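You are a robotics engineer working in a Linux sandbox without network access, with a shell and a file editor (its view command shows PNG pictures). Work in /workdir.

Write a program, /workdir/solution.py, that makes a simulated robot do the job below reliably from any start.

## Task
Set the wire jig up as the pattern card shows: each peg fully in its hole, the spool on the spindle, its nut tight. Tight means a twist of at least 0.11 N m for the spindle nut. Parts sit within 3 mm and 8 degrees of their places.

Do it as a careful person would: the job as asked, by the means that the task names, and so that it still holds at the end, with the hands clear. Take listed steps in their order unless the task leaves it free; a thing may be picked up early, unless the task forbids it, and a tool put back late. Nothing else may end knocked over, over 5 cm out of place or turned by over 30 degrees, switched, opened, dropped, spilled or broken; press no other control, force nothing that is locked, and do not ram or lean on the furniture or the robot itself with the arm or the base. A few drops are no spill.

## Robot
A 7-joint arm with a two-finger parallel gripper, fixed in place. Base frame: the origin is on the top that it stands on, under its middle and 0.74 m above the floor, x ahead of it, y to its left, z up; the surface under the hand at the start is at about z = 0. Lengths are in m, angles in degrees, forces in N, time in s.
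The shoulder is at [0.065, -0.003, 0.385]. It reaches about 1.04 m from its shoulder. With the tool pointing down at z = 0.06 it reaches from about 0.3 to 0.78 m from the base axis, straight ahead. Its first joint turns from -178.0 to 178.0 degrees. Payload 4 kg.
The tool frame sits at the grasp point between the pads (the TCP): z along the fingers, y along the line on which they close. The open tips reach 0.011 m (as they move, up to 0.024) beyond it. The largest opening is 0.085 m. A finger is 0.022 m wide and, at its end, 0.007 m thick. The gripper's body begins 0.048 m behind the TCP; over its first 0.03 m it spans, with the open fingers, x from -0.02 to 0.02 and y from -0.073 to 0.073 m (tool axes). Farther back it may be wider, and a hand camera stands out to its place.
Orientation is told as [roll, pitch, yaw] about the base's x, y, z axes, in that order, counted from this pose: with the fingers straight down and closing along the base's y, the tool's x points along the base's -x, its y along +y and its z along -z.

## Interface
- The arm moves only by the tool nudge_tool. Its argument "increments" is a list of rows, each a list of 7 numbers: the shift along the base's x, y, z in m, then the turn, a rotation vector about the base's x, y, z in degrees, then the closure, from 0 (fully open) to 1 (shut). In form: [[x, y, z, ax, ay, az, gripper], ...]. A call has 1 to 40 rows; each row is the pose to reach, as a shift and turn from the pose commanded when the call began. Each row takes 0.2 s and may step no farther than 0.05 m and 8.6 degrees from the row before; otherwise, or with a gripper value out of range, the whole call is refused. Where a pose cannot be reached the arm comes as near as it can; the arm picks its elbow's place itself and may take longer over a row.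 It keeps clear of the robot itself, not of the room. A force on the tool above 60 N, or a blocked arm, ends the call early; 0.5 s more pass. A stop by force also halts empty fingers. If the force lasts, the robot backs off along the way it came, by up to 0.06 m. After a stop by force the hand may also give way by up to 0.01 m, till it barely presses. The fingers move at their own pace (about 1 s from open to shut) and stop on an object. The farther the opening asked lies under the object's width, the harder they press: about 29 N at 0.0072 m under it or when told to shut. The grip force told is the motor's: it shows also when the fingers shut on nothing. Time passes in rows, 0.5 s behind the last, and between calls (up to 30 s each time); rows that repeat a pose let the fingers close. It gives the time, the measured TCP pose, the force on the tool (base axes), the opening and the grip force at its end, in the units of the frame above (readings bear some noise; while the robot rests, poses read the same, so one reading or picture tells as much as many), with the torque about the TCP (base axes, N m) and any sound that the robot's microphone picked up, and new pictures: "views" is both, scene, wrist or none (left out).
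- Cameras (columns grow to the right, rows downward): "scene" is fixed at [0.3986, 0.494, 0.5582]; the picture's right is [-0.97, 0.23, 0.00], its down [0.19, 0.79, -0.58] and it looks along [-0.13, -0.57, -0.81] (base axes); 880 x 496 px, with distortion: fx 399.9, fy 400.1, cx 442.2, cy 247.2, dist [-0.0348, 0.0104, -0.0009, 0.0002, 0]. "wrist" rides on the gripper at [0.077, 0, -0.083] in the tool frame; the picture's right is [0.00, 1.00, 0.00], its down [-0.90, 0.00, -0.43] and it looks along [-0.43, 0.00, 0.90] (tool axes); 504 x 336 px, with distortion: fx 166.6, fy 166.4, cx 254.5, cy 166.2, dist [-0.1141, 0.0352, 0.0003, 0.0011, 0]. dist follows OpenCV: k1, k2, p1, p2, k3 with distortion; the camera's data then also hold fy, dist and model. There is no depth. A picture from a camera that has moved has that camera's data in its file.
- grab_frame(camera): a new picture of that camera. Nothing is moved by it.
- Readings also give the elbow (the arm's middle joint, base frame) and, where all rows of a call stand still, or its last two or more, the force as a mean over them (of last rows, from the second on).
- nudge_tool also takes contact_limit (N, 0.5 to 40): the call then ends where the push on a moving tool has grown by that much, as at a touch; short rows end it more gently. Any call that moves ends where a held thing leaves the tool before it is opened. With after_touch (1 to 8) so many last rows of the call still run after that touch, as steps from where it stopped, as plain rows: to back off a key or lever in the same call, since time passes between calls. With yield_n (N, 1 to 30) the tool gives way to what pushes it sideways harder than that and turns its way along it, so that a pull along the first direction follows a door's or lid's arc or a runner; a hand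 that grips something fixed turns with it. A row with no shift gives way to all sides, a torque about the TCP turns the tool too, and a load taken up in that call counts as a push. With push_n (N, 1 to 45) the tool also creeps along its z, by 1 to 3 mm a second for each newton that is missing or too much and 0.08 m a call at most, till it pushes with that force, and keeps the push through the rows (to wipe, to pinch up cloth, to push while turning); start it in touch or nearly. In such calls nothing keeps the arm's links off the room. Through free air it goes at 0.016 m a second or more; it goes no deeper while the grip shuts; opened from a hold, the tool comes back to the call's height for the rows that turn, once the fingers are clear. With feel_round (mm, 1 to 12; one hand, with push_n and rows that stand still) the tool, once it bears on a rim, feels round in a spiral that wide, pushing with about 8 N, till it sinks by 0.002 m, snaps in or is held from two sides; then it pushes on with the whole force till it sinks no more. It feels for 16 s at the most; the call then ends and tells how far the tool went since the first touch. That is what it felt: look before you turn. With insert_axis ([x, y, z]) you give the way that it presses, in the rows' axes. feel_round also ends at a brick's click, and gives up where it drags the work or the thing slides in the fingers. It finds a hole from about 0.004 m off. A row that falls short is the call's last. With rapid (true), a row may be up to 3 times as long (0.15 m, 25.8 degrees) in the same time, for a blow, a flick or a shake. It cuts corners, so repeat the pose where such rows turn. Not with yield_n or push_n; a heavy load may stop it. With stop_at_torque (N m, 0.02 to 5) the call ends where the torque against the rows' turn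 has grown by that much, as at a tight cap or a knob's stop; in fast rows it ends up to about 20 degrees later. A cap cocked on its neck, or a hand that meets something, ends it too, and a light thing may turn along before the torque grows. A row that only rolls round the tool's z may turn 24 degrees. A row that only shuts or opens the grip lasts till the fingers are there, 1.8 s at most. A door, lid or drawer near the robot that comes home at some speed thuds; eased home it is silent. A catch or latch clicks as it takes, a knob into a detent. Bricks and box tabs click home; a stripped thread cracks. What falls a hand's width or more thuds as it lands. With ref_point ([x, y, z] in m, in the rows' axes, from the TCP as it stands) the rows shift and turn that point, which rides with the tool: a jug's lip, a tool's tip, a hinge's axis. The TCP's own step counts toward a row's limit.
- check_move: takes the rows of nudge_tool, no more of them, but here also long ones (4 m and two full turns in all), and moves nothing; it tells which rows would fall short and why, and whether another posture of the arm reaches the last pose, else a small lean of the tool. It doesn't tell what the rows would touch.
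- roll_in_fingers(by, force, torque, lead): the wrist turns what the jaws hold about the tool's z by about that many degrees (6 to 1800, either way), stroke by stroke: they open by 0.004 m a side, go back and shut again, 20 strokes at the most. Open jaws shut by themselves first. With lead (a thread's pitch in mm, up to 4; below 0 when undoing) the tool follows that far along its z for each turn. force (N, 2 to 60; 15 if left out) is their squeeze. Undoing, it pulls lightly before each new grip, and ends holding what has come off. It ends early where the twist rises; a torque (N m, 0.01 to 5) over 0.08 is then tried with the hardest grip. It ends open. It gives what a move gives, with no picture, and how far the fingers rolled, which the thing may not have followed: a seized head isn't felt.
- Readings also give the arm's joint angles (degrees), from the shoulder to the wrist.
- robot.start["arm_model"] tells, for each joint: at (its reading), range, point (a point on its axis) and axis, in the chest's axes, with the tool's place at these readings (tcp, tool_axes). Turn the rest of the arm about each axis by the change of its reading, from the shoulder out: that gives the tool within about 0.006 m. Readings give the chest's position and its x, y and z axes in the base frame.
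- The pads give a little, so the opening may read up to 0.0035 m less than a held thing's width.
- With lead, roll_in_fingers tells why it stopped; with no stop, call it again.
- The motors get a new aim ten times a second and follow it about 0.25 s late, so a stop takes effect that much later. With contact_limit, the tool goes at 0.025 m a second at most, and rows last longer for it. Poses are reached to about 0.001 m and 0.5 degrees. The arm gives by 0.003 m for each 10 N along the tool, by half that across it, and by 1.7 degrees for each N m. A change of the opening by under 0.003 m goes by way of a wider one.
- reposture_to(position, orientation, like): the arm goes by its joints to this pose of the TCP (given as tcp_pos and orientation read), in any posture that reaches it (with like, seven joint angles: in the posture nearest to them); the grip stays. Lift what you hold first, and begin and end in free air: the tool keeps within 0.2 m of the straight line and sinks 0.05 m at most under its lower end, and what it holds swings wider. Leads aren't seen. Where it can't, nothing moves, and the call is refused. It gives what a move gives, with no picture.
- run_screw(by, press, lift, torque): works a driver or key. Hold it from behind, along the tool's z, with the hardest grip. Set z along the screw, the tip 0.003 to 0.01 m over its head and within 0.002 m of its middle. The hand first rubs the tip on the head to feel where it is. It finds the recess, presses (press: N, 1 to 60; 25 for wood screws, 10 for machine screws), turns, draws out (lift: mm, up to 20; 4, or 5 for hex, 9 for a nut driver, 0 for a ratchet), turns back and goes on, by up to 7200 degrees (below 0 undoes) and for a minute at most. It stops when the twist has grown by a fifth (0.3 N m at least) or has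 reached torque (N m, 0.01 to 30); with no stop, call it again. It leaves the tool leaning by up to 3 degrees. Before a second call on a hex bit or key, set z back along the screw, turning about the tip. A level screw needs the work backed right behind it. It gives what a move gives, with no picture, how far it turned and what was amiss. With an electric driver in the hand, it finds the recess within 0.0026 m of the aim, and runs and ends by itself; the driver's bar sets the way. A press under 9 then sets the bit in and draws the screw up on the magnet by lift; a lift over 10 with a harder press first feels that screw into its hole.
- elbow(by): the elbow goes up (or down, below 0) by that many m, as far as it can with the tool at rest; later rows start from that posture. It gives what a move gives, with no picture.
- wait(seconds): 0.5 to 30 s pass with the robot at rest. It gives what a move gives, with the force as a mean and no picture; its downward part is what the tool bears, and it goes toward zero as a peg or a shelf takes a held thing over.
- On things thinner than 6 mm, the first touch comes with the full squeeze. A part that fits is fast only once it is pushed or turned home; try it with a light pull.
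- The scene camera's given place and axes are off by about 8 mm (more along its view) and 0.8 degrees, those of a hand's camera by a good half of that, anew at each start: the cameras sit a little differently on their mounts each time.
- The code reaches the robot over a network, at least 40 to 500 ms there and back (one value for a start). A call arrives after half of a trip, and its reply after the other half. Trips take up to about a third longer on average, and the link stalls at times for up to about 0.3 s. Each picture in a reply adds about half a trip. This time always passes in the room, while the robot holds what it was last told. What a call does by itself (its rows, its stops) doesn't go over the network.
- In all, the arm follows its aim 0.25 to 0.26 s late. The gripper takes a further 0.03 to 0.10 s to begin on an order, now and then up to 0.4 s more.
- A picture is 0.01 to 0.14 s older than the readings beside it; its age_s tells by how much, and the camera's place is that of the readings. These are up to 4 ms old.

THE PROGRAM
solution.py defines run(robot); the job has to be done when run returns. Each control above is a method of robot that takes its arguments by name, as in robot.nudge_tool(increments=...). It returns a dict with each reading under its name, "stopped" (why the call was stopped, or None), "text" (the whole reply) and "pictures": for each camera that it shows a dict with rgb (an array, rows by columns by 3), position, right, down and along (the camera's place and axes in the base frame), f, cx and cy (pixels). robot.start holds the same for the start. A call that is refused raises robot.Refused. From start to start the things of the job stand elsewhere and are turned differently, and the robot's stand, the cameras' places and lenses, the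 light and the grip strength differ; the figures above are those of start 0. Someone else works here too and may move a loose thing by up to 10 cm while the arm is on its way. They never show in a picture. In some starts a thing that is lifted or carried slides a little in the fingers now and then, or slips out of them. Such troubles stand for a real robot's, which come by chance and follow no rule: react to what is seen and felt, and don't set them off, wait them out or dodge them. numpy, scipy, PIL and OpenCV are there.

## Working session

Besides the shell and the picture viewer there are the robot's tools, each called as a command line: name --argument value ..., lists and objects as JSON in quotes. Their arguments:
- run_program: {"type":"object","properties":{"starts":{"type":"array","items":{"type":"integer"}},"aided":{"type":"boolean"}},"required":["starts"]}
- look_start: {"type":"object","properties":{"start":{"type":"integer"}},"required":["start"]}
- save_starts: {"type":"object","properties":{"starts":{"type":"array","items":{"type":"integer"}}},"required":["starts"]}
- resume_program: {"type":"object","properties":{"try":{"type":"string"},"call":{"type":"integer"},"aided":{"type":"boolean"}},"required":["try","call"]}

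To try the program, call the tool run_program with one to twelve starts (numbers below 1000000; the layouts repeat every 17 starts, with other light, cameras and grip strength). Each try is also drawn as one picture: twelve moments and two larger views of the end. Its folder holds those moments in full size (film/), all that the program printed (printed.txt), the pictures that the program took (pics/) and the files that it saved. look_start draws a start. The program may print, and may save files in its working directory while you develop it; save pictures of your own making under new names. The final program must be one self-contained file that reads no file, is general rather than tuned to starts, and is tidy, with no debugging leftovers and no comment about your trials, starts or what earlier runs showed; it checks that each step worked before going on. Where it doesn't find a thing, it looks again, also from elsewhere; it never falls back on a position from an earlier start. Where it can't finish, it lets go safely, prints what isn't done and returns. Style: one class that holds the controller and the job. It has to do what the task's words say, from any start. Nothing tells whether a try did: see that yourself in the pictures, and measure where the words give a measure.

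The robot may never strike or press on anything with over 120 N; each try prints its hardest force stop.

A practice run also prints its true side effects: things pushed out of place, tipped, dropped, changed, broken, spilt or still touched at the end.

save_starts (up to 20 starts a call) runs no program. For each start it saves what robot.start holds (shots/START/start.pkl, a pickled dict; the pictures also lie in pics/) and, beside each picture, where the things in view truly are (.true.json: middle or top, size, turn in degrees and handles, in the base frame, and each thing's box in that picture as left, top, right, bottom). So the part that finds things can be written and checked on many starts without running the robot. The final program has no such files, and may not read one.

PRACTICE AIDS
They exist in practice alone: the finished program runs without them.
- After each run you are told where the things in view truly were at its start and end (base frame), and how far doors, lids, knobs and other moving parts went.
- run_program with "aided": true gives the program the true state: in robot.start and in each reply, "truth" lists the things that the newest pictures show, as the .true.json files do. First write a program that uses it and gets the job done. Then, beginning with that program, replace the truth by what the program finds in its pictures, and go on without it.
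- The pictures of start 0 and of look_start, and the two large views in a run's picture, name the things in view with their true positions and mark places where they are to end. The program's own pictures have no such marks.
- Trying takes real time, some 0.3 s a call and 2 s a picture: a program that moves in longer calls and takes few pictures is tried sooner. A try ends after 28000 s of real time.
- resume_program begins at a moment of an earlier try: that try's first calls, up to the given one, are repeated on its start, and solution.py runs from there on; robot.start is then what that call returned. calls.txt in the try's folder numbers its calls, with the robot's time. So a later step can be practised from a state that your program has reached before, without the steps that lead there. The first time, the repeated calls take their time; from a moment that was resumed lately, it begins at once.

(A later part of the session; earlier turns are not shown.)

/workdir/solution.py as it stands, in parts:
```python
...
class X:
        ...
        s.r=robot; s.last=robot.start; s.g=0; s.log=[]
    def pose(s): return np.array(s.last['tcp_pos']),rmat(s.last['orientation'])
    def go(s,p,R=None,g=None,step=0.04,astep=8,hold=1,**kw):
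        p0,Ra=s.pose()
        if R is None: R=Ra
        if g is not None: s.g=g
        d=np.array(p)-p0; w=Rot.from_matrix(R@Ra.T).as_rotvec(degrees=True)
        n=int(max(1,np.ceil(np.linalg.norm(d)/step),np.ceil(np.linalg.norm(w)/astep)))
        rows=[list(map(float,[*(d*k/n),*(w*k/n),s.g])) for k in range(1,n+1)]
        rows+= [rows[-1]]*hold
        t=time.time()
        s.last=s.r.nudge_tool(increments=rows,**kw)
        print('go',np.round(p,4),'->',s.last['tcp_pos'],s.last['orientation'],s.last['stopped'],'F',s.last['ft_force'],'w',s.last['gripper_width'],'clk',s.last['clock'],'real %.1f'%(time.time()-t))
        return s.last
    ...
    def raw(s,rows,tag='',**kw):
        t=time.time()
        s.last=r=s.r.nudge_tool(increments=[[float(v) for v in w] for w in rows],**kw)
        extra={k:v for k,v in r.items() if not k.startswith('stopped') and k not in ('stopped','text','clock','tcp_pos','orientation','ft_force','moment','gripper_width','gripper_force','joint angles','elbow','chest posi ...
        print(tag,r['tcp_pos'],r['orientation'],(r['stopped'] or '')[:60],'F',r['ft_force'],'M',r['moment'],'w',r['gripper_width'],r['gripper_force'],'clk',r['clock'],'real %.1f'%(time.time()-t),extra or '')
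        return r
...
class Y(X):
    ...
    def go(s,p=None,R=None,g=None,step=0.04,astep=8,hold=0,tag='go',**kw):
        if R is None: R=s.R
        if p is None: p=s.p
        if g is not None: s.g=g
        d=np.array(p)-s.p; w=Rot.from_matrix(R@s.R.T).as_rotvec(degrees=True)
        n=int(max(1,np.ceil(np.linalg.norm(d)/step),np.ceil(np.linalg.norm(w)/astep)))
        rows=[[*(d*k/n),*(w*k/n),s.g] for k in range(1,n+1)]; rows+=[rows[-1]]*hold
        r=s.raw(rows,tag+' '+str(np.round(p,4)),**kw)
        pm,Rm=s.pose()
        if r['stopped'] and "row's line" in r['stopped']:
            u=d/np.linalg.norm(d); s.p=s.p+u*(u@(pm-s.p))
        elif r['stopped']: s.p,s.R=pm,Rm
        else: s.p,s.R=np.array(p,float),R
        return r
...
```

View /tmp/a.png

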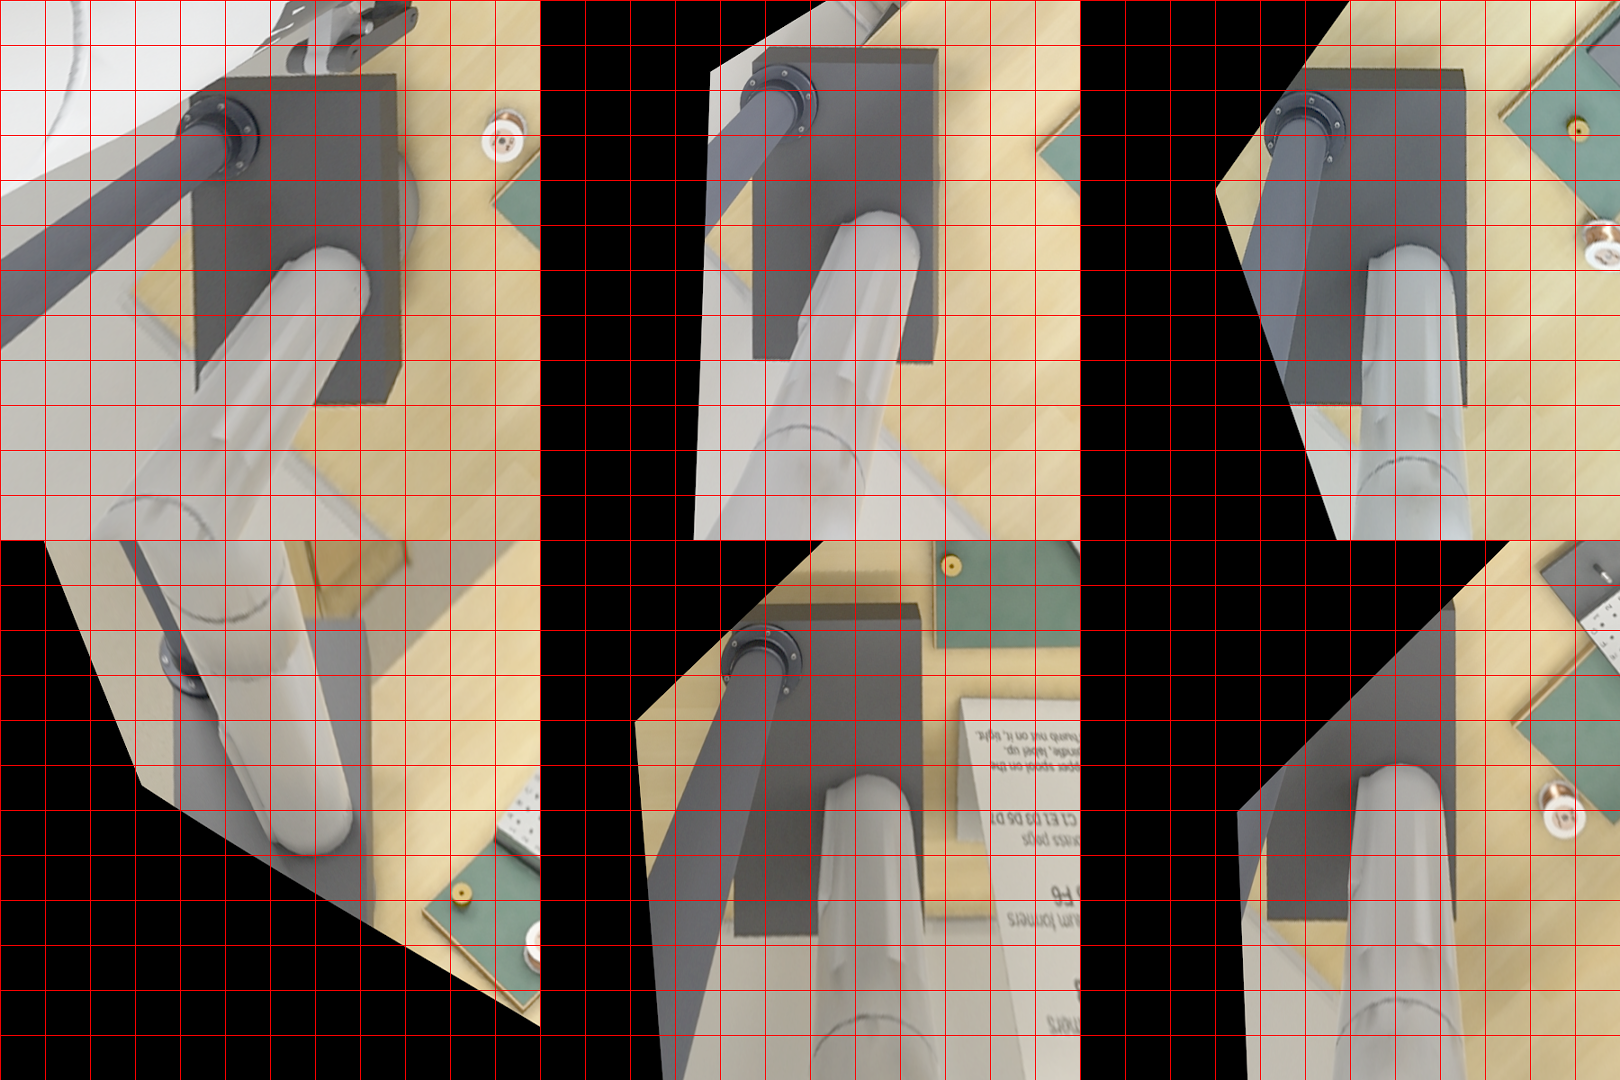

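```bash
cd /workdir; mkdir -p src; cat > src/p0_head.py <<'EOF'
"""Sets the wire jig up as its pattern card shows: pegs, spool and thumb nut.

The hand camera is calibrated on the jig's holes. Each part is measured from several sides just
before it is picked, stood up in the hand if it lies or leans, and felt into its place.
Lengths are in m, angles in degrees, forces in N.
"""
from functools import lru_cache
from itertools import product
from types import SimpleNamespace as Record

import cv2
import numpy as np
from scipy import ndimage
from scipy.optimize import least_squares
from scipy.spatial.transform import Rotation

UP = np.array([0.0, 0.0, 1.0])
TOOL_DOWN = np.diag([-1.0, 1.0, -1.0])
WIDE = 0.0853                                   # the fingers' full opening
PAD_HALF, PAD_LENGTH = 0.011, 0.0375
CAMERA = np.array([0.077, 0.0, -0.083])         # the hand camera in the tool frame

# A part is a stack of rods (radius, from, to) along its axis, which points down once it is fitted.
PIN = (0.002, 0.010, 0.021)
SHAPES = {
    "large former": [(0.014, -0.010, 0.010), PIN],
    "medium former": [(0.010, -0.010, 0.010), PIN],
    "brass peg": [(0.006, -0.010, 0.010), PIN],
    "spool": [(0.027, -0.011, 0.011)],
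    "nut": [(0.0125, -0.007, 0.007)],
}
PEGS = ("large former", "medium former", "brass peg")

# The jig's frame: the middle hole on the plate's top, x from column A to G, y from row 7 to 1.
CELLS = [(column, row) for column in range(7) for row in range(7)]
GRID = np.array([[column - 3, 3 - row, 0.0] for column, row in CELLS])
JIG_PITCH, PLATE_HALF, JIG_HEIGHT = 0.020, 0.080, 0.022
SPINDLE = np.array([0.115, 0.020, -0.012])      # its foot
SPINDLE_LENGTH = 0.036

# The parts board's frame: its middle on the table, with the rails towards -x.
BOARD_HALF, BOARD_TOP, RAIL_TOP = np.array([0.290, 0.095]), 0.012, 0.026
RAILS = [((-0.277, y - 0.0115), (-0.107, y + 0.0115)) for y in (-0.052, 0.0, 0.052)]

# The card's frame: the middle dot of its drawing, x to the right, y up its face.
CARD_PITCH, CARD_LEAN, CARD_MIDDLE = 0.032, 30.0, 0.121
CARD_LOW, CARD_HIGH = np.array([-0.144, -0.132]), np.array([0.276, 0.167])


EOF
cat > src/p1_geometry.py <<'EOF'
# ---------------------------------------------------------------- geometry

def unit(v):
    return v / np.maximum(np.linalg.norm(v, axis=-1, keepdims=True), 1e-12)


def turn(vector):
    """The rotation matrix of a rotation vector."""
    return Rotation.from_rotvec(vector, degrees=True).as_matrix()


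def turn_between(start, end):
    """The rotation vector that takes one orientation to another."""
    return Rotation.from_matrix(end @ np.swapaxes(start, -1, -2)).as_rotvec(degrees=True)


def angle(a, b):
    return np.degrees(np.arccos(np.clip(np.sum(unit(a) * unit(b), axis=-1), -1, 1)))


def swing(a, b):
    """The shortest rotation that takes direction a to direction b."""
    return turn(unit(np.cross(a, b)) * angle(a, b))


def axes_along(z):
    """Some right-handed axes whose third one is z."""
    x = unit(np.cross(np.where(np.abs(z[..., 2:]) < 0.9, UP, [1.0, 0, 0]), z))
    return np.stack([x, np.cross(z, x), z], axis=-1)


def frame(p, R):
    return Record(p=np.array(p, float), R=np.array(R, float))


def to_world(pose, points):
    return np.asarray(points) @ pose.R.T + pose.p


def to_local(pose, points):
    return (np.asarray(points) - pose.p) @ pose.R


def mesh(*ranges):
    """All combinations of the given coordinates, one point a row."""
    return np.stack(np.meshgrid(*ranges, indexing="ij"), axis=-1).reshape(-1, len(ranges))


def box(pose, low, high, margin=0.0):
    low, high = np.array(low), np.array(high)
    return Record(p=to_world(pose, (low + high) / 2), R=pose.R, half=(high - low) / 2, round=False,
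                  margin=margin)


def rod(origin, axis, radius, start, end, margin=0.0):
    return Record(p=origin + axis * (start + end) / 2, R=axes_along(axis), round=True, margin=margin,
                  half=np.array([radius, radius, (end - start) / 2]))


def part_solids(part, margin=0.0):
    return [rod(part.p, part.axis, *piece, margin) for piece in SHAPES[part.kind]]


def gap_to(solid, points):
    """The signed distance of points from a box or rod."""
    local = to_local(solid, points)
    if solid.round:
        local = np.stack([np.hypot(local[..., 0], local[..., 1]), local[..., 2]], axis=-1)
    excess = np.abs(local) - solid.half[-local.shape[-1]:]
    return np.linalg.norm(np.maximum(excess, 0), axis=-1) + np.minimum(excess.max(axis=-1), 0)


def clearance(points, solids, far=0.03):
    """The least distance, up to `far`, of a set of points from the table and the solids' margins."""
    least = min(far, points[:, 2].min())
    for solid in solids:
        extent = np.abs(solid.R) @ solid.half + least + solid.margin
        near = points[np.all(np.abs(points - solid.p) < np.maximum(extent, solid.half.max()), axis=1)]
        if len(near):
            least = min(least, gap_to(solid, near).min() - solid.margin)
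    return least


def hidden(eye, points, solids):
    """Which points lie behind one of the boxes as seen from eye."""
    blocked = np.zeros(points.shape[:-1], bool)
    for solid in solids:
        start = to_local(solid, eye)
        step = to_local(solid, points) - start + 1e-12
        a, b = (-solid.half - start) / step, (solid.half - start) / step
        enter, leave = np.minimum(a, b).max(axis=-1), np.maximum(a, b).min(axis=-1)
        blocked |= (enter < leave) & (enter < 0.995) & (leave > 0)
    return blocked


def skin(low, high, spacing):
    """Points on the faces of an axis-parallel box."""
    points = mesh(*[np.linspace(a, b, int(np.ceil((b - a) / spacing)) + 1) for a, b in zip(low, high)])
    return points[np.any(np.isclose(points, low) | np.isclose(points, high), axis=1)]


def tube(radius, start, end, spacing):
    """Points on the side of a rod along z."""
    around = np.linspace(0, 2 * np.pi, max(8, int(2 * np.pi * radius / spacing)), endpoint=False)
    a, z = mesh(around, np.linspace(start, end, int((end - start) / spacing) + 2)).T
    return np.c_[radius * np.cos(a), radius * np.sin(a), z]


def part_points(part):
    points = np.vstack([tube(*piece, 0.004) for piece in SHAPES[part.kind]])
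    return to_world(frame(part.p, axes_along(part.axis)), points)


def fingertip(opening):
    """How far the tips reach beyond the TCP: the fingers swing on links."""
    return np.sqrt(0.057 ** 2 - (opening / 2 - 0.005) ** 2) - 0.0328


@lru_cache(maxsize=None)
def hand_pieces(opening):
    """Convex pieces of the fingers and of the rest of the hand, as points in the tool frame."""
    tip, y = fingertip(opening), opening / 2
    finger = [skin((-PAD_HALF, y, tip - PAD_LENGTH), (PAD_HALF, y + 0.007, tip), 0.0037),
              skin((-0.008, y + 0.007, tip - PAD_LENGTH), (0.008, y + 0.013, tip - 0.005), 0.006),
              skin((-0.015, y, tip - 0.056), (0.015, y + 0.028, tip - 0.038), 0.008),
              skin((-0.019, y / 2 + 0.003, tip - 0.078), (0.019, min(y + 0.044, 0.074), tip - 0.054), 0.01)]
    body = [skin((-0.020, -0.074, -0.100), (0.020, 0.074, -0.050), 0.012),
            skin((0.062, -0.016, -0.118), (0.095, 0.016, -0.082), 0.009),
            skin((-0.057, -0.016, -0.125), (-0.030, 0.016, -0.084), 0.009),
            skin((0.030, -0.048, -0.172), (0.082, 0.048, -0.136), 0.018),
            tube(0.039, -0.200, -0.100, 0.016), tube(0.052, -0.360, -0.215, 0.03)]
    return finger + [piece * [1, -1, 1] for piece in finger], body


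@lru_cache(maxsize=None)
def hand_points(opening):
    fingers, body = hand_pieces(opening)
    return np.vstack(fingers), np.vstack(body)


def jig_solids(jig):
    foot = to_world(jig, SPINDLE)
    return [box(jig, (-PLATE_HALF, -PLATE_HALF, -0.012), (PLATE_HALF, PLATE_HALF, 0)),
            box(jig, (-0.083, -0.083, -JIG_HEIGHT), (0.150, 0.083, -0.012)),
            rod(foot, jig.R[:, 2], 0.0045, 0, SPINDLE_LENGTH)]


def board_solids(board):
    return [box(board, (*-BOARD_HALF, 0), (*BOARD_HALF, BOARD_TOP))] + [
        box(board, (*low, BOARD_TOP), (*high, RAIL_TOP)) for low, high in RAILS]


def card_solid(card):
    return box(card, (*CARD_LOW, -0.08), (*CARD_HIGH, 0), margin=0.004)


def stand_solids():
    base = frame(np.zeros(3), np.eye(3))
    return [box(base, (-0.09, -0.145, 0), (0.13, 0.22, 0.105), margin=0.01),
            rod(np.array([0.06, 0, 0]), UP, 0.05, 0, 0.45, margin=0.02),
            rod(np.array([-0.055, 0.15, 0]), UP, 0.03, 0, 1.0, margin=0.02)]


# ---------------------------------------------------------------- cameras

def make_view(picture, mount=np.zeros(9), opening=None):
    """A picture with its camera model. `mount` corrects the camera's place, turn and lens."""
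    u, _, vt = np.linalg.svd(np.array([picture["right"], picture["down"], picture["along"]]).T)
    view = Record(rgb=np.asarray(picture["rgb"], np.float32), told=frame(picture["position"], u @ vt),
                  lens=np.array([picture["f"], picture.get("fy", picture["f"]), picture["cx"], picture["cy"]]),
                  dist=np.array(picture.get("dist", np.zeros(5)), float), opening=opening, maps={})
    remount(view, mount)
    view.free = np.ones(view.rgb.shape[:2], np.float32)
    if opening is not None:
        view.free -= hand_mask(view, round(opening, 3))
    return view


def remount(view, mount):
    view.p, view.R = to_world(view.told, mount[:3]), view.told.R @ turn(mount[3:6])
    view.focal, view.centre = view.lens[:2] * (1 + mount[6]), view.lens[2:] + mount[7:9]
    return view


def project(view, points):
    """The pixels at which points appear; those far out of sight land far outside the picture."""
    local = to_local(view, points)
    depth = np.maximum(local[..., 2], 1e-4)
    x, y = np.clip(local[..., 0] / depth, -5, 5), np.clip(local[..., 1] / depth, -5, 5)
    k1, k2, p1, p2, k3 = view.dist
    r2 = x * x + y * y
    k = 1 + r2 * (k1 + r2 * (k2 + r2 * k3))
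    bent = np.stack([x * k + 2 * p1 * x * y + p2 * (r2 + 2 * x * x),
                     y * k + 2 * p2 * x * y + p1 * (r2 + 2 * y * y)], axis=-1)
    return bent * view.focal + view.centre


def hand_mask(view, opening):
    """Where the hand covers its own camera's picture, with a margin."""
    tilt = np.radians(25.5)
    mounted = np.array([[0, -np.cos(tilt), -np.sin(tilt)], [1, 0, 0], [0, -np.sin(tilt), np.cos(tilt)]])
    camera = Record(p=CAMERA, R=mounted, dist=view.dist, focal=view.lens[:2], centre=view.lens[2:])
    shift = to_local(view.told, view.p)
    camera.p, camera.R = CAMERA + mounted @ shift, mounted @ view.told.R.T @ view.R
    fingers, body = hand_pieces(opening)
    mask = np.zeros(view.rgb.shape[:2], np.uint8)
    for piece in fingers + body[:1]:
        pixels = np.clip(project(camera, piece), -2000, 2000).astype(np.int32)
        cv2.fillConvexPoly(mask, cv2.convexHull(pixels), 1)
    return cv2.dilate(mask, np.ones((7, 7), np.uint8))


def sample(image, pixels):
    """An image's values at any array of pixel positions; zero outside of it."""
    flat = pixels.reshape(-1, 2).astype(np.float32)
    padded = np.vstack([flat, np.zeros((-len(flat) % 512, 2), np.float32)]).reshape(-1, 512, 2)
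    values = cv2.remap(image, padded, None, cv2.INTER_LINEAR, borderMode=cv2.BORDER_CONSTANT)
    return values.reshape(-1, *image.shape[2:])[:len(flat)].reshape(*pixels.shape[:-1], *image.shape[2:])


def sheet(pose, low, high, step):
    """A grid of points in a frame's x-y plane, indexed [x, y]."""
    x, y = (np.arange(a, b + step / 2, step) for a, b in zip(low, high))
    return to_world(pose, mesh(x, y, [0.0])).reshape(len(x), len(y), 3)


EOF
cat > src/p5_motion.py <<'EOF'
# ---------------------------------------------------------------- the robot and its job

class JigSetter:
    def __init__(self, robot):
        self.robot, self.reading = robot, robot.start
        self.aim = self.measured()              # the pose last commanded
        self.doubt = 1.0                        # variance of that, in units of the arm's own scatter
        self.opening = WIDE
        self.mount = np.zeros(9)
        self.board = self.card = self.jig = self.held = None
        self.loose, self.fitted = [], {}
        model = robot.start["arm_model"]
        joints = np.array(model["point"]) + robot.start["chest position"]
        self.shoulder = np.array([*joints[0, :2], joints[1, 2]])
        self.upper_arm, self.forearm = (np.linalg.norm(joints[k + 2] - joints[k]) for k in (1, 3))
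        self.hand_length = np.linalg.norm(np.array(model["tcp"]) - model["point"][5])

    # ------------------------------------------------------------ the arm

    def measured(self):
        orientation = Rotation.from_euler("xyz", self.reading["orientation"], degrees=True)
        return frame(self.reading["tcp_pos"], orientation.as_matrix() @ TOOL_DOWN)

    def posture(self, pose):
        """The elbow-up joint angles that reach a pose with some room to spare, or None."""
        wrist = pose.p - self.hand_length * pose.R[:, 2] - self.shoulder
        span, a, b = np.linalg.norm(wrist), self.upper_arm, self.forearm
        bend = np.degrees(np.arccos(np.clip((span ** 2 - a * a - b * b) / (2 * a * b), -1, 1)))
        if not 14 < bend < 141:
            return None
        lean = angle(wrist, UP) - np.degrees(np.arcsin(b * np.sin(np.radians(bend)) / span))
        heading = np.degrees(np.arctan2(wrist[1], wrist[0]))
        M = (turn(heading * UP) @ turn([0, lean + bend, 0])).T @ pose.R * [-1, -1, 1]
        fold = angle(M[:, 2], UP)
        first, last = -np.degrees([np.arctan2(M[1, 2], M[0, 2]), np.arctan2(M[2, 1], -M[2, 0])])
        if abs(first) > 110:
            first, fold, last = first % 360 - 180, -fold, last % 360 - 180
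        if abs(fold) > 110 or abs(last) > 160 or abs(self.polar(pose)[5]) > 155:
            return None
        return [heading, lean, 0.0, bend, first, fold, last]

    def polar(self, pose):
        """Radius, heading, height, two tilts and spin; the spin is 0 with the camera outward."""
        x, y, _ = pose.p - self.shoulder
        heading = np.degrees(np.arctan2(y, x))
        R = turn(-heading * UP) @ pose.R
        tilt = unit(np.cross(-UP, R[:, 2])) * angle(-UP, R[:, 2])
        camera_side = turn(-tilt) @ R[:, 0]
        return np.array([np.hypot(x, y), heading, pose.p[2], *tilt[:2],
                         np.degrees(np.arctan2(camera_side[1], camera_side[0]))])

    def from_polar(self, values):
        radius, heading, height, tilt_x, tilt_y, spin = values
        outward = turn(heading * UP)
        return frame(self.shoulder * [1, 1, 0] + outward[:, 0] * radius + height * UP,
                     outward @ turn([tilt_x, tilt_y, 0]) @ turn(spin * UP) * [1, -1, -1])

    def fixtures(self):
        solids = board_solids(self.board) if self.board else []
        return solids + (jig_solids(self.jig) if self.jig else []) + ([card_solid(self.card)] if self.card else [])

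    def obstacles(self, but=None):
        parts = [part for part in self.loose + list(self.fitted.values()) if part is not but]
        return stand_solids() + self.fixtures() + [s for part in parts for s in part_solids(part, part.margin)]

    def room(self, pose, solids, opening=None, load=None):
        """The clearance of the hand, and of the part that it carries, at a pose."""
        points = hand_points(round(self.opening if opening is None else opening, 3))
        points += (part_points(load),) if load else ()
        return clearance(to_world(pose, np.vstack(points)), solids)

    def rows(self, poses):
        closure = float(np.clip(1 - self.opening / WIDE, 0, 1))
        return [[*map(float, pose.p - self.aim.p), *map(float, turn_between(self.aim.R, pose.R)), closure]
                for pose in poses]

    def send(self, poses, **options):
        """Runs poses as the rows of one call and keeps track of the pose commanded."""
        self.reading = self.robot.nudge_tool(increments=self.rows(poses), **options)
        stopped, now = self.reading["stopped"], self.measured()
        if stopped and "row's line" in stopped:
            way = unit(poses[-1].p - self.aim.p)
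            self.aim, self.doubt = frame(self.aim.p + way * (way @ (now.p - self.aim.p)), self.aim.R), self.doubt + 0.3
        elif stopped:
            self.aim, self.doubt = now, 0.3
        elif "push_n" in options:
            self.aim, self.doubt = now, 50.0
        else:
            self.aim = poses[-1]
        return stopped

    def settle(self):
        """In free air the measured pose tells where the commanded one lies."""
        now, self.doubt = self.measured(), self.doubt + 0.01
        gain = self.doubt / (self.doubt + 1)
        self.aim = frame(self.aim.p + gain * (now.p - self.aim.p),
                         turn(gain * turn_between(self.aim.R, now.R)) @ self.aim.R)
        self.doubt *= 1 - gain

    def line(self, p, R=None, step=0.03, **options):
        """Moves straight to a pose; returns why it stopped early, or None."""
        shift, twist = p - self.aim.p, turn_between(self.aim.R, self.aim.R if R is None else R)
        count = int(np.clip(np.ceil(max(np.linalg.norm(shift) / step, np.linalg.norm(twist) / 7)), 1, 40))
        return self.send([frame(self.aim.p + shift * k, turn(twist * k) @ self.aim.R)
                          for k in np.arange(1, count + 1) / count], **options)

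    def set_fingers(self, opening):
        self.opening = float(np.clip(opening, 0, WIDE))
        self.send([self.aim])

    def route(self, goal, height):
        """Poses from here to the goal, by way of the given height if that is above either end."""
        start, end = self.polar(self.aim), self.polar(goal)
        corners = [np.r_[v[:2], max(v[2], height), v[3:]] for v in (start, end)]
        stops, poses = [start, *corners, end], []
        for a, b in zip(stops, stops[1:]):
            dense = [self.from_polar(a + (b - a) * k) for k in np.linspace(0, 1, 9)]
            shift = max(np.linalg.norm(q.p - r.p) for q, r in zip(dense, dense[1:]))
            twist = max(np.linalg.norm(turn_between(q.R, r.R)) for q, r in zip(dense, dense[1:]))
            count = int(np.ceil(8 * max(shift / 0.042, twist / 7.2) - 1e-6))
            poses += [self.from_polar(a + (b - a) * (k + 1) / count) for k in range(count)]
        return poses or [goal]

    def clear_route(self, goal):
        """The lowest route on which the hand keeps clear of everything, or None."""
        solids = self.obstacles()
        ends = [self.room(pose, solids, load=self.held) for pose in (self.aim, goal)]
        for height in (0.0, 0.10, 0.13, 0.17, 0.22, 0.28, 0.34):
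            poses = self.route(goal, height)
            halfway = [frame((a.p + b.p) / 2, b.R) for a, b in zip([self.aim] + poses, poses)]
            for pose in poses + halfway:
                near = [end + 0.15 * np.linalg.norm(pose.p - at.p) for end, at in zip(ends, (self.aim, goal))]
                if self.room(pose, solids, load=self.held) < min(0.02, *near) - 0.002:
                    break
            else:
                return poses
        return None

    def follow(self, poses):
        """Runs a route in as few calls as the rows' limits allow; tells whether it got there."""
        while poses:
            count = 1
            while count < min(40, len(poses)) and np.linalg.norm(turn_between(self.aim.R, poses[count].R)) < 100:
                count += 1
            if self.send(poses[:count]):
                return False
            poses = poses[count:]
        self.settle()
        return True

    def reposture(self, pose):
        """Takes a pose in free air with the elbow up and the wrist unwound."""
        orientation = Rotation.from_matrix(pose.R @ TOOL_DOWN).as_euler("xyz", degrees=True)
        try:
            self.reading = self.robot.reposture_to(position=pose.p.tolist(), orientation=orientation.tolist(),
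                                                   like=[float(q) for q in self.posture(pose)])
        except self.robot.Refused:
            return False
        self.aim, self.doubt = (self.measured(), 1.0) if self.reading["stopped"] else (pose, 0.0)
        return not self.reading["stopped"]

    def unwind(self, spin=0.0):
        """Rises above the card and takes the arm's plain posture there."""
        self.line(self.aim.p + UP * max(0.0, 0.36 - self.aim.p[2]), step=0.04)
        radius, heading = self.polar(self.aim)[:2]
        return self.reposture(self.from_polar([np.clip(radius, 0.35, 0.55), heading, 0.38, 0, 0, spin]))

    def travel(self, goal):
        """Goes to a pose in free air; tells whether it got there."""
        for _ in range(2):
            poses = self.clear_route(goal)
            if poses and self.follow(poses):
                return True
            if not self.unwind(self.polar(goal)[5]):
                break
        return False

    # ------------------------------------------------------------ looking

    def snap(self):
        picture = self.robot.grab_frame(camera="wrist")["pictures"]["wrist"]
        return make_view(picture, self.mount, self.reading["gripper_width"])

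    def viewpoints(self, target, distances, spots, slants=(0, 50), unlike=(), tilts=(0, 15, 30, 45)):
        """Poses that show a target at one of the picture's spots, the handiest first."""
        now, heading = self.polar(self.aim), self.polar(frame(target, self.aim.R))[1]
        settings = [now[3:]] + [(tilt * np.cos(a), tilt * np.sin(a), spin) for tilt in tilts
                                for a in np.radians(range(0, 360 if tilt else 1, 45)) for spin in range(-135, 136, 27)]
        options = []
        for setting in settings:
            R = self.from_polar([0, heading, 0, *setting]).R
            effort = np.linalg.norm(setting - now[3:]) / 60 + np.hypot(*setting[:2]) / 100
            for ahead, aside in spots:
                ray = R @ unit(np.array([-np.tan(np.radians(ahead)), np.tan(np.radians(aside)), 1]))
                novelty = min([angle(ray, other) for other in unlike], default=60)
                if slants[0] <= angle(ray, -UP) <= slants[1] and novelty > 22:
                    options += [(effort - min(novelty, 55) / 20 + 3 * distance / distances[0],
                                 target - ray * distance - R @ CAMERA, R) for distance in distances]
        solids, fixtures = self.obstacles(), self.fixtures()
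        for _, p, R in sorted(options, key=lambda option: option[0]):
            pose = frame(p, R)
            if (self.posture(pose) and not hidden(to_world(pose, CAMERA), target, fixtures)
                    and self.room(pose, solids, load=self.held) > 0.018):
                yield pose

    def look(self, target, *arguments, **options):
        """Takes a picture of a target from the handiest viewpoint that can be reached, or None."""
        for _, pose in zip(range(3), self.viewpoints(target, *arguments, **options)):
            if self.travel(pose):
                return self.snap()
        return None

EOF
cat > dev/collect1.py <<'EOF'

import pickle, time
def run(robot):
    J=JigSetter(robot); log=[]; things={}
    def note(tr):
        for t in tr or []:
            key=t['name'],tuple(t['centre'])
            things[key]=t
    grab=robot.grab_frame
    def snap(tag=None,cam='wrist'):
        r=robot.grab_frame(camera=cam); note(r['truth'])
        log.append(dict(tag=J.tag,cam=cam,pic=r['pictures'][cam],width=J.reading['gripper_width'],truth=r['truth'],q=J.reading['joint angles'],tcp=J.reading['tcp_pos'],ori=J.reading['orientation']))
        ik=J.posture(J.aim)
        print(J.tag,J.reading['clock'],'%.0f'%(time.time()-t0),J.reading['tcp_pos'],np.round(J.polar(J.aim)[3:]),J.reading['joint angles'],None if ik is None else np.round(ik))
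        return make_view(r['pictures'][cam],J.mount,J.reading['gripper_width'])
    J.snap=snap; t0=time.time(); note(robot.start['truth'])
    send=J.send
    def send2(poses,**k):
        s=send(poses,**k)
        if s: print('STOPPED',s)
        return s
    J.send=send2
    def get(n): return [t for t in things.values() if t['name']==n]
    jig=get('wire jig')[0]; Rj=turn(jig['yaw']*UP)
    J.unwind(90*np.sign(J.polar(J.aim)[5])); J.tag='scene'; snap(cam='scene'); snap()
    c=np.array(get('jig parts board')[0]['centre'] if get('jig parts board') else jig['centre'])*[1,1,0]
    def above(c,h,direction,tag):
        # camera over c, tool x along +-direction
        best=None
        for sgn in (1,-1):
            for tilt in (0,15,-15,30,-30,40):
                x=sgn*direction; out=unit((c-J.shoulder)*[1,1,0])
                R=turn(np.cross(out,UP)*tilt)@np.c_[x,np.cross(-UP,x),-UP]
                ray=R@unit(np.array([-.12,0,1]))
                pose=frame(c-ray*h-R@CAMERA,R)
                if J.posture(pose) and J.room(pose,J.obstacles())>.02:
                    cost=abs(tilt)*4+abs(J.polar(pose)[5]-J.polar(J.aim)[5])
                    if best is None or cost<best[0]: best=cost,pose
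        J.tag=tag
        if best and J.travel(best[1]): snap()
        else: print('NO POSE',tag)
    yaw=get('jig parts board')[0]['yaw'] if get('jig parts board') else jig['yaw']
    B=turn(yaw*UP)
    above(c,.42,B[:,1],'high'); above(c,.42,B[:,0],'high')
    b=get('jig parts board')[0]; J.board=frame(np.array(b['centre'])*[1,1,0],turn(b['yaw']*UP)); B=J.board.R
    k=get('jig pattern card')[0]; K=turn(k['yaw']*UP); Rk=K@turn([90-CARD_LEAN,0,0])
    foot=np.array(k['centre'])*[1,1,0]-K[:,1]*.0965
    J.card=frame(foot+Rk@[-.066,.138,0],Rk)
    J.jig=frame(np.array(jig['centre'])*[1,1,0]-Rj[:,0]*.0335+UP*.034,Rj)
    J.tag='card'; J.look(J.card.p+Rk[:,2]*.01,(.25,.3),[(10,0),(0,30),(0,-30)],slants=(35,65),unlike=[-Rk[:,0],Rk[:,0],unit(Rk[:,0]-.8*Rk[:,2]),unit(-Rk[:,0]-.8*Rk[:,2])])
    for x in (-.32,-.16,0,.16,.32): above(J.board.p+B[:,0]*x,.26,B[:,0],'survey')
    names={'copper spool':'spool','spindle nut':'nut'}
    last={}
    for t in things.values():
        n=names.get(t['name'],t['name'])
        if n in SHAPES and not any(p.kind==n and np.linalg.norm(p.p-t['centre'])<.015 for p in J.loose):
            J.loose.append(Record(kind=n,p=np.array(t['centre']),axis=-UP,margin=.01,tilt=t['tilt']))
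    J.tag='cal'; seen=[]
    for k in range(4):
        v=J.look(J.jig.p+UP*.001,(.16,.18),[(8,0)],slants=(0,10) if k==0 else (25,42),unlike=seen)
        if v: seen.append(unit(J.jig.p-v.p))
    todo=list(J.loose)
    while todo:
        todo.sort(key=lambda p:np.linalg.norm(p.p-J.aim.p)); p=todo.pop(0); seen=[]
        J.tag=(p.kind,tuple(p.p),p.tilt)
        for k in range(3):
            v=J.look(p.p,(.125,.145,.17,.2),[(22,0),(18,30),(18,-30),(-8,28),(-8,-28),(0,0)],slants=(15,48),unlike=seen)
            if v: seen.append(unit(p.p-v.p))
            else: print('NO VIEW',J.tag)
    pickle.dump(dict(log=log,start=robot.start),open('log.pkl','wb'))
EOF
cat src/p0_head.py src/p1_geometry.py src/p5_motion.py dev/collect1.py > solution.py
cat > /tmp/t.py <<'EOF'
import sys,pickle,time; sys.path.insert(0,'.')
from solution import *
st=pickle.load(open('shots/0/start.pkl','rb'))
J=JigSetter(Record(start=st)); print(J.shoulder,J.upper_arm,J.forearm,J.hand_length,J.polar(J.aim),J.from_polar(J.polar(J.aim)))
print(J.posture(frame([.35,.1,.25],turn(180*UP)@TOOL_DOWN)),[len(a) for a in hand_points(.085)])
v=make_view(st['pictures']['wrist'],opening=.0853)
L=pickle.load(open('runs/002_start0/log.pkl','rb')); d=np.load('dev/d0.npy'); d[3:6]=np.degrees(d[3:6])
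v2=make_view(L[9][3]['pictures']['wrist'],d,.0258); v3=make_view(L[8][3]['pictures']['wrist'],d,.0853)
cv2.imwrite('/tmp/a.png',np.hstack([(w.rgb*.7+(1-w.free[...,None])*[70,0,0])[...,::-1] for w in (v,v2,v3)]))
t=time.time(); p=next(J.viewpoints(np.array([.5,.2,.02]),(.125,.145,.17,.2),[(22,0),(18,30),(18,-30),(-8,28),(-8,-28),(0,0)],slants=(15,48))); print(p,time.time()-t)
t=time.time(); print(len(J.clear_route(p)),time.time()-t)
EOF
python3 /tmp/t.py
```

```text
[ 6.00e-02 -1.00e-04  3.85e-01] 0.4208137117537878 0.31440605910191993 0.30950008077543373 [  0.51602447  65.77934242   0.2949       0.          -0.
 114.22065758] namespace(p=array([0.2717, 0.4705, 0.2949]), R=array([[-1.00000000e+00, -9.32534406e-18, -0.00000000e+00],
       [ 9.32534406e-18,  1.00000000e+00, -0.00000000e+00],
       [ 0.00000000e+00, -0.00000000e+00, -1.00000000e+00]]))
[np.float64(19.04326173359766), np.float64(13.42627213831232), 0.0, np.float64(124.89154221194177), np.float64(-0.0), np.float64(41.682185649745904), np.float64(-19.043261733597674)] [872, 742]
namespace(p=array([0.52266022, 0.18007526, 0.05289798]), R=array([[-0.75098073,  0.66032412, -0.        ],
       [ 0.66032412,  0.75098073, -0.        ],
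       [ 0.        , -0.        , -1.        ]])) 0.23968195915222168
12 0.035489559173583984[ WARN:0@1.144] global loadsave.cpp:1063 imwrite_ Unsupported depth image for selected encoder is fallbacked to CV_8U.
```

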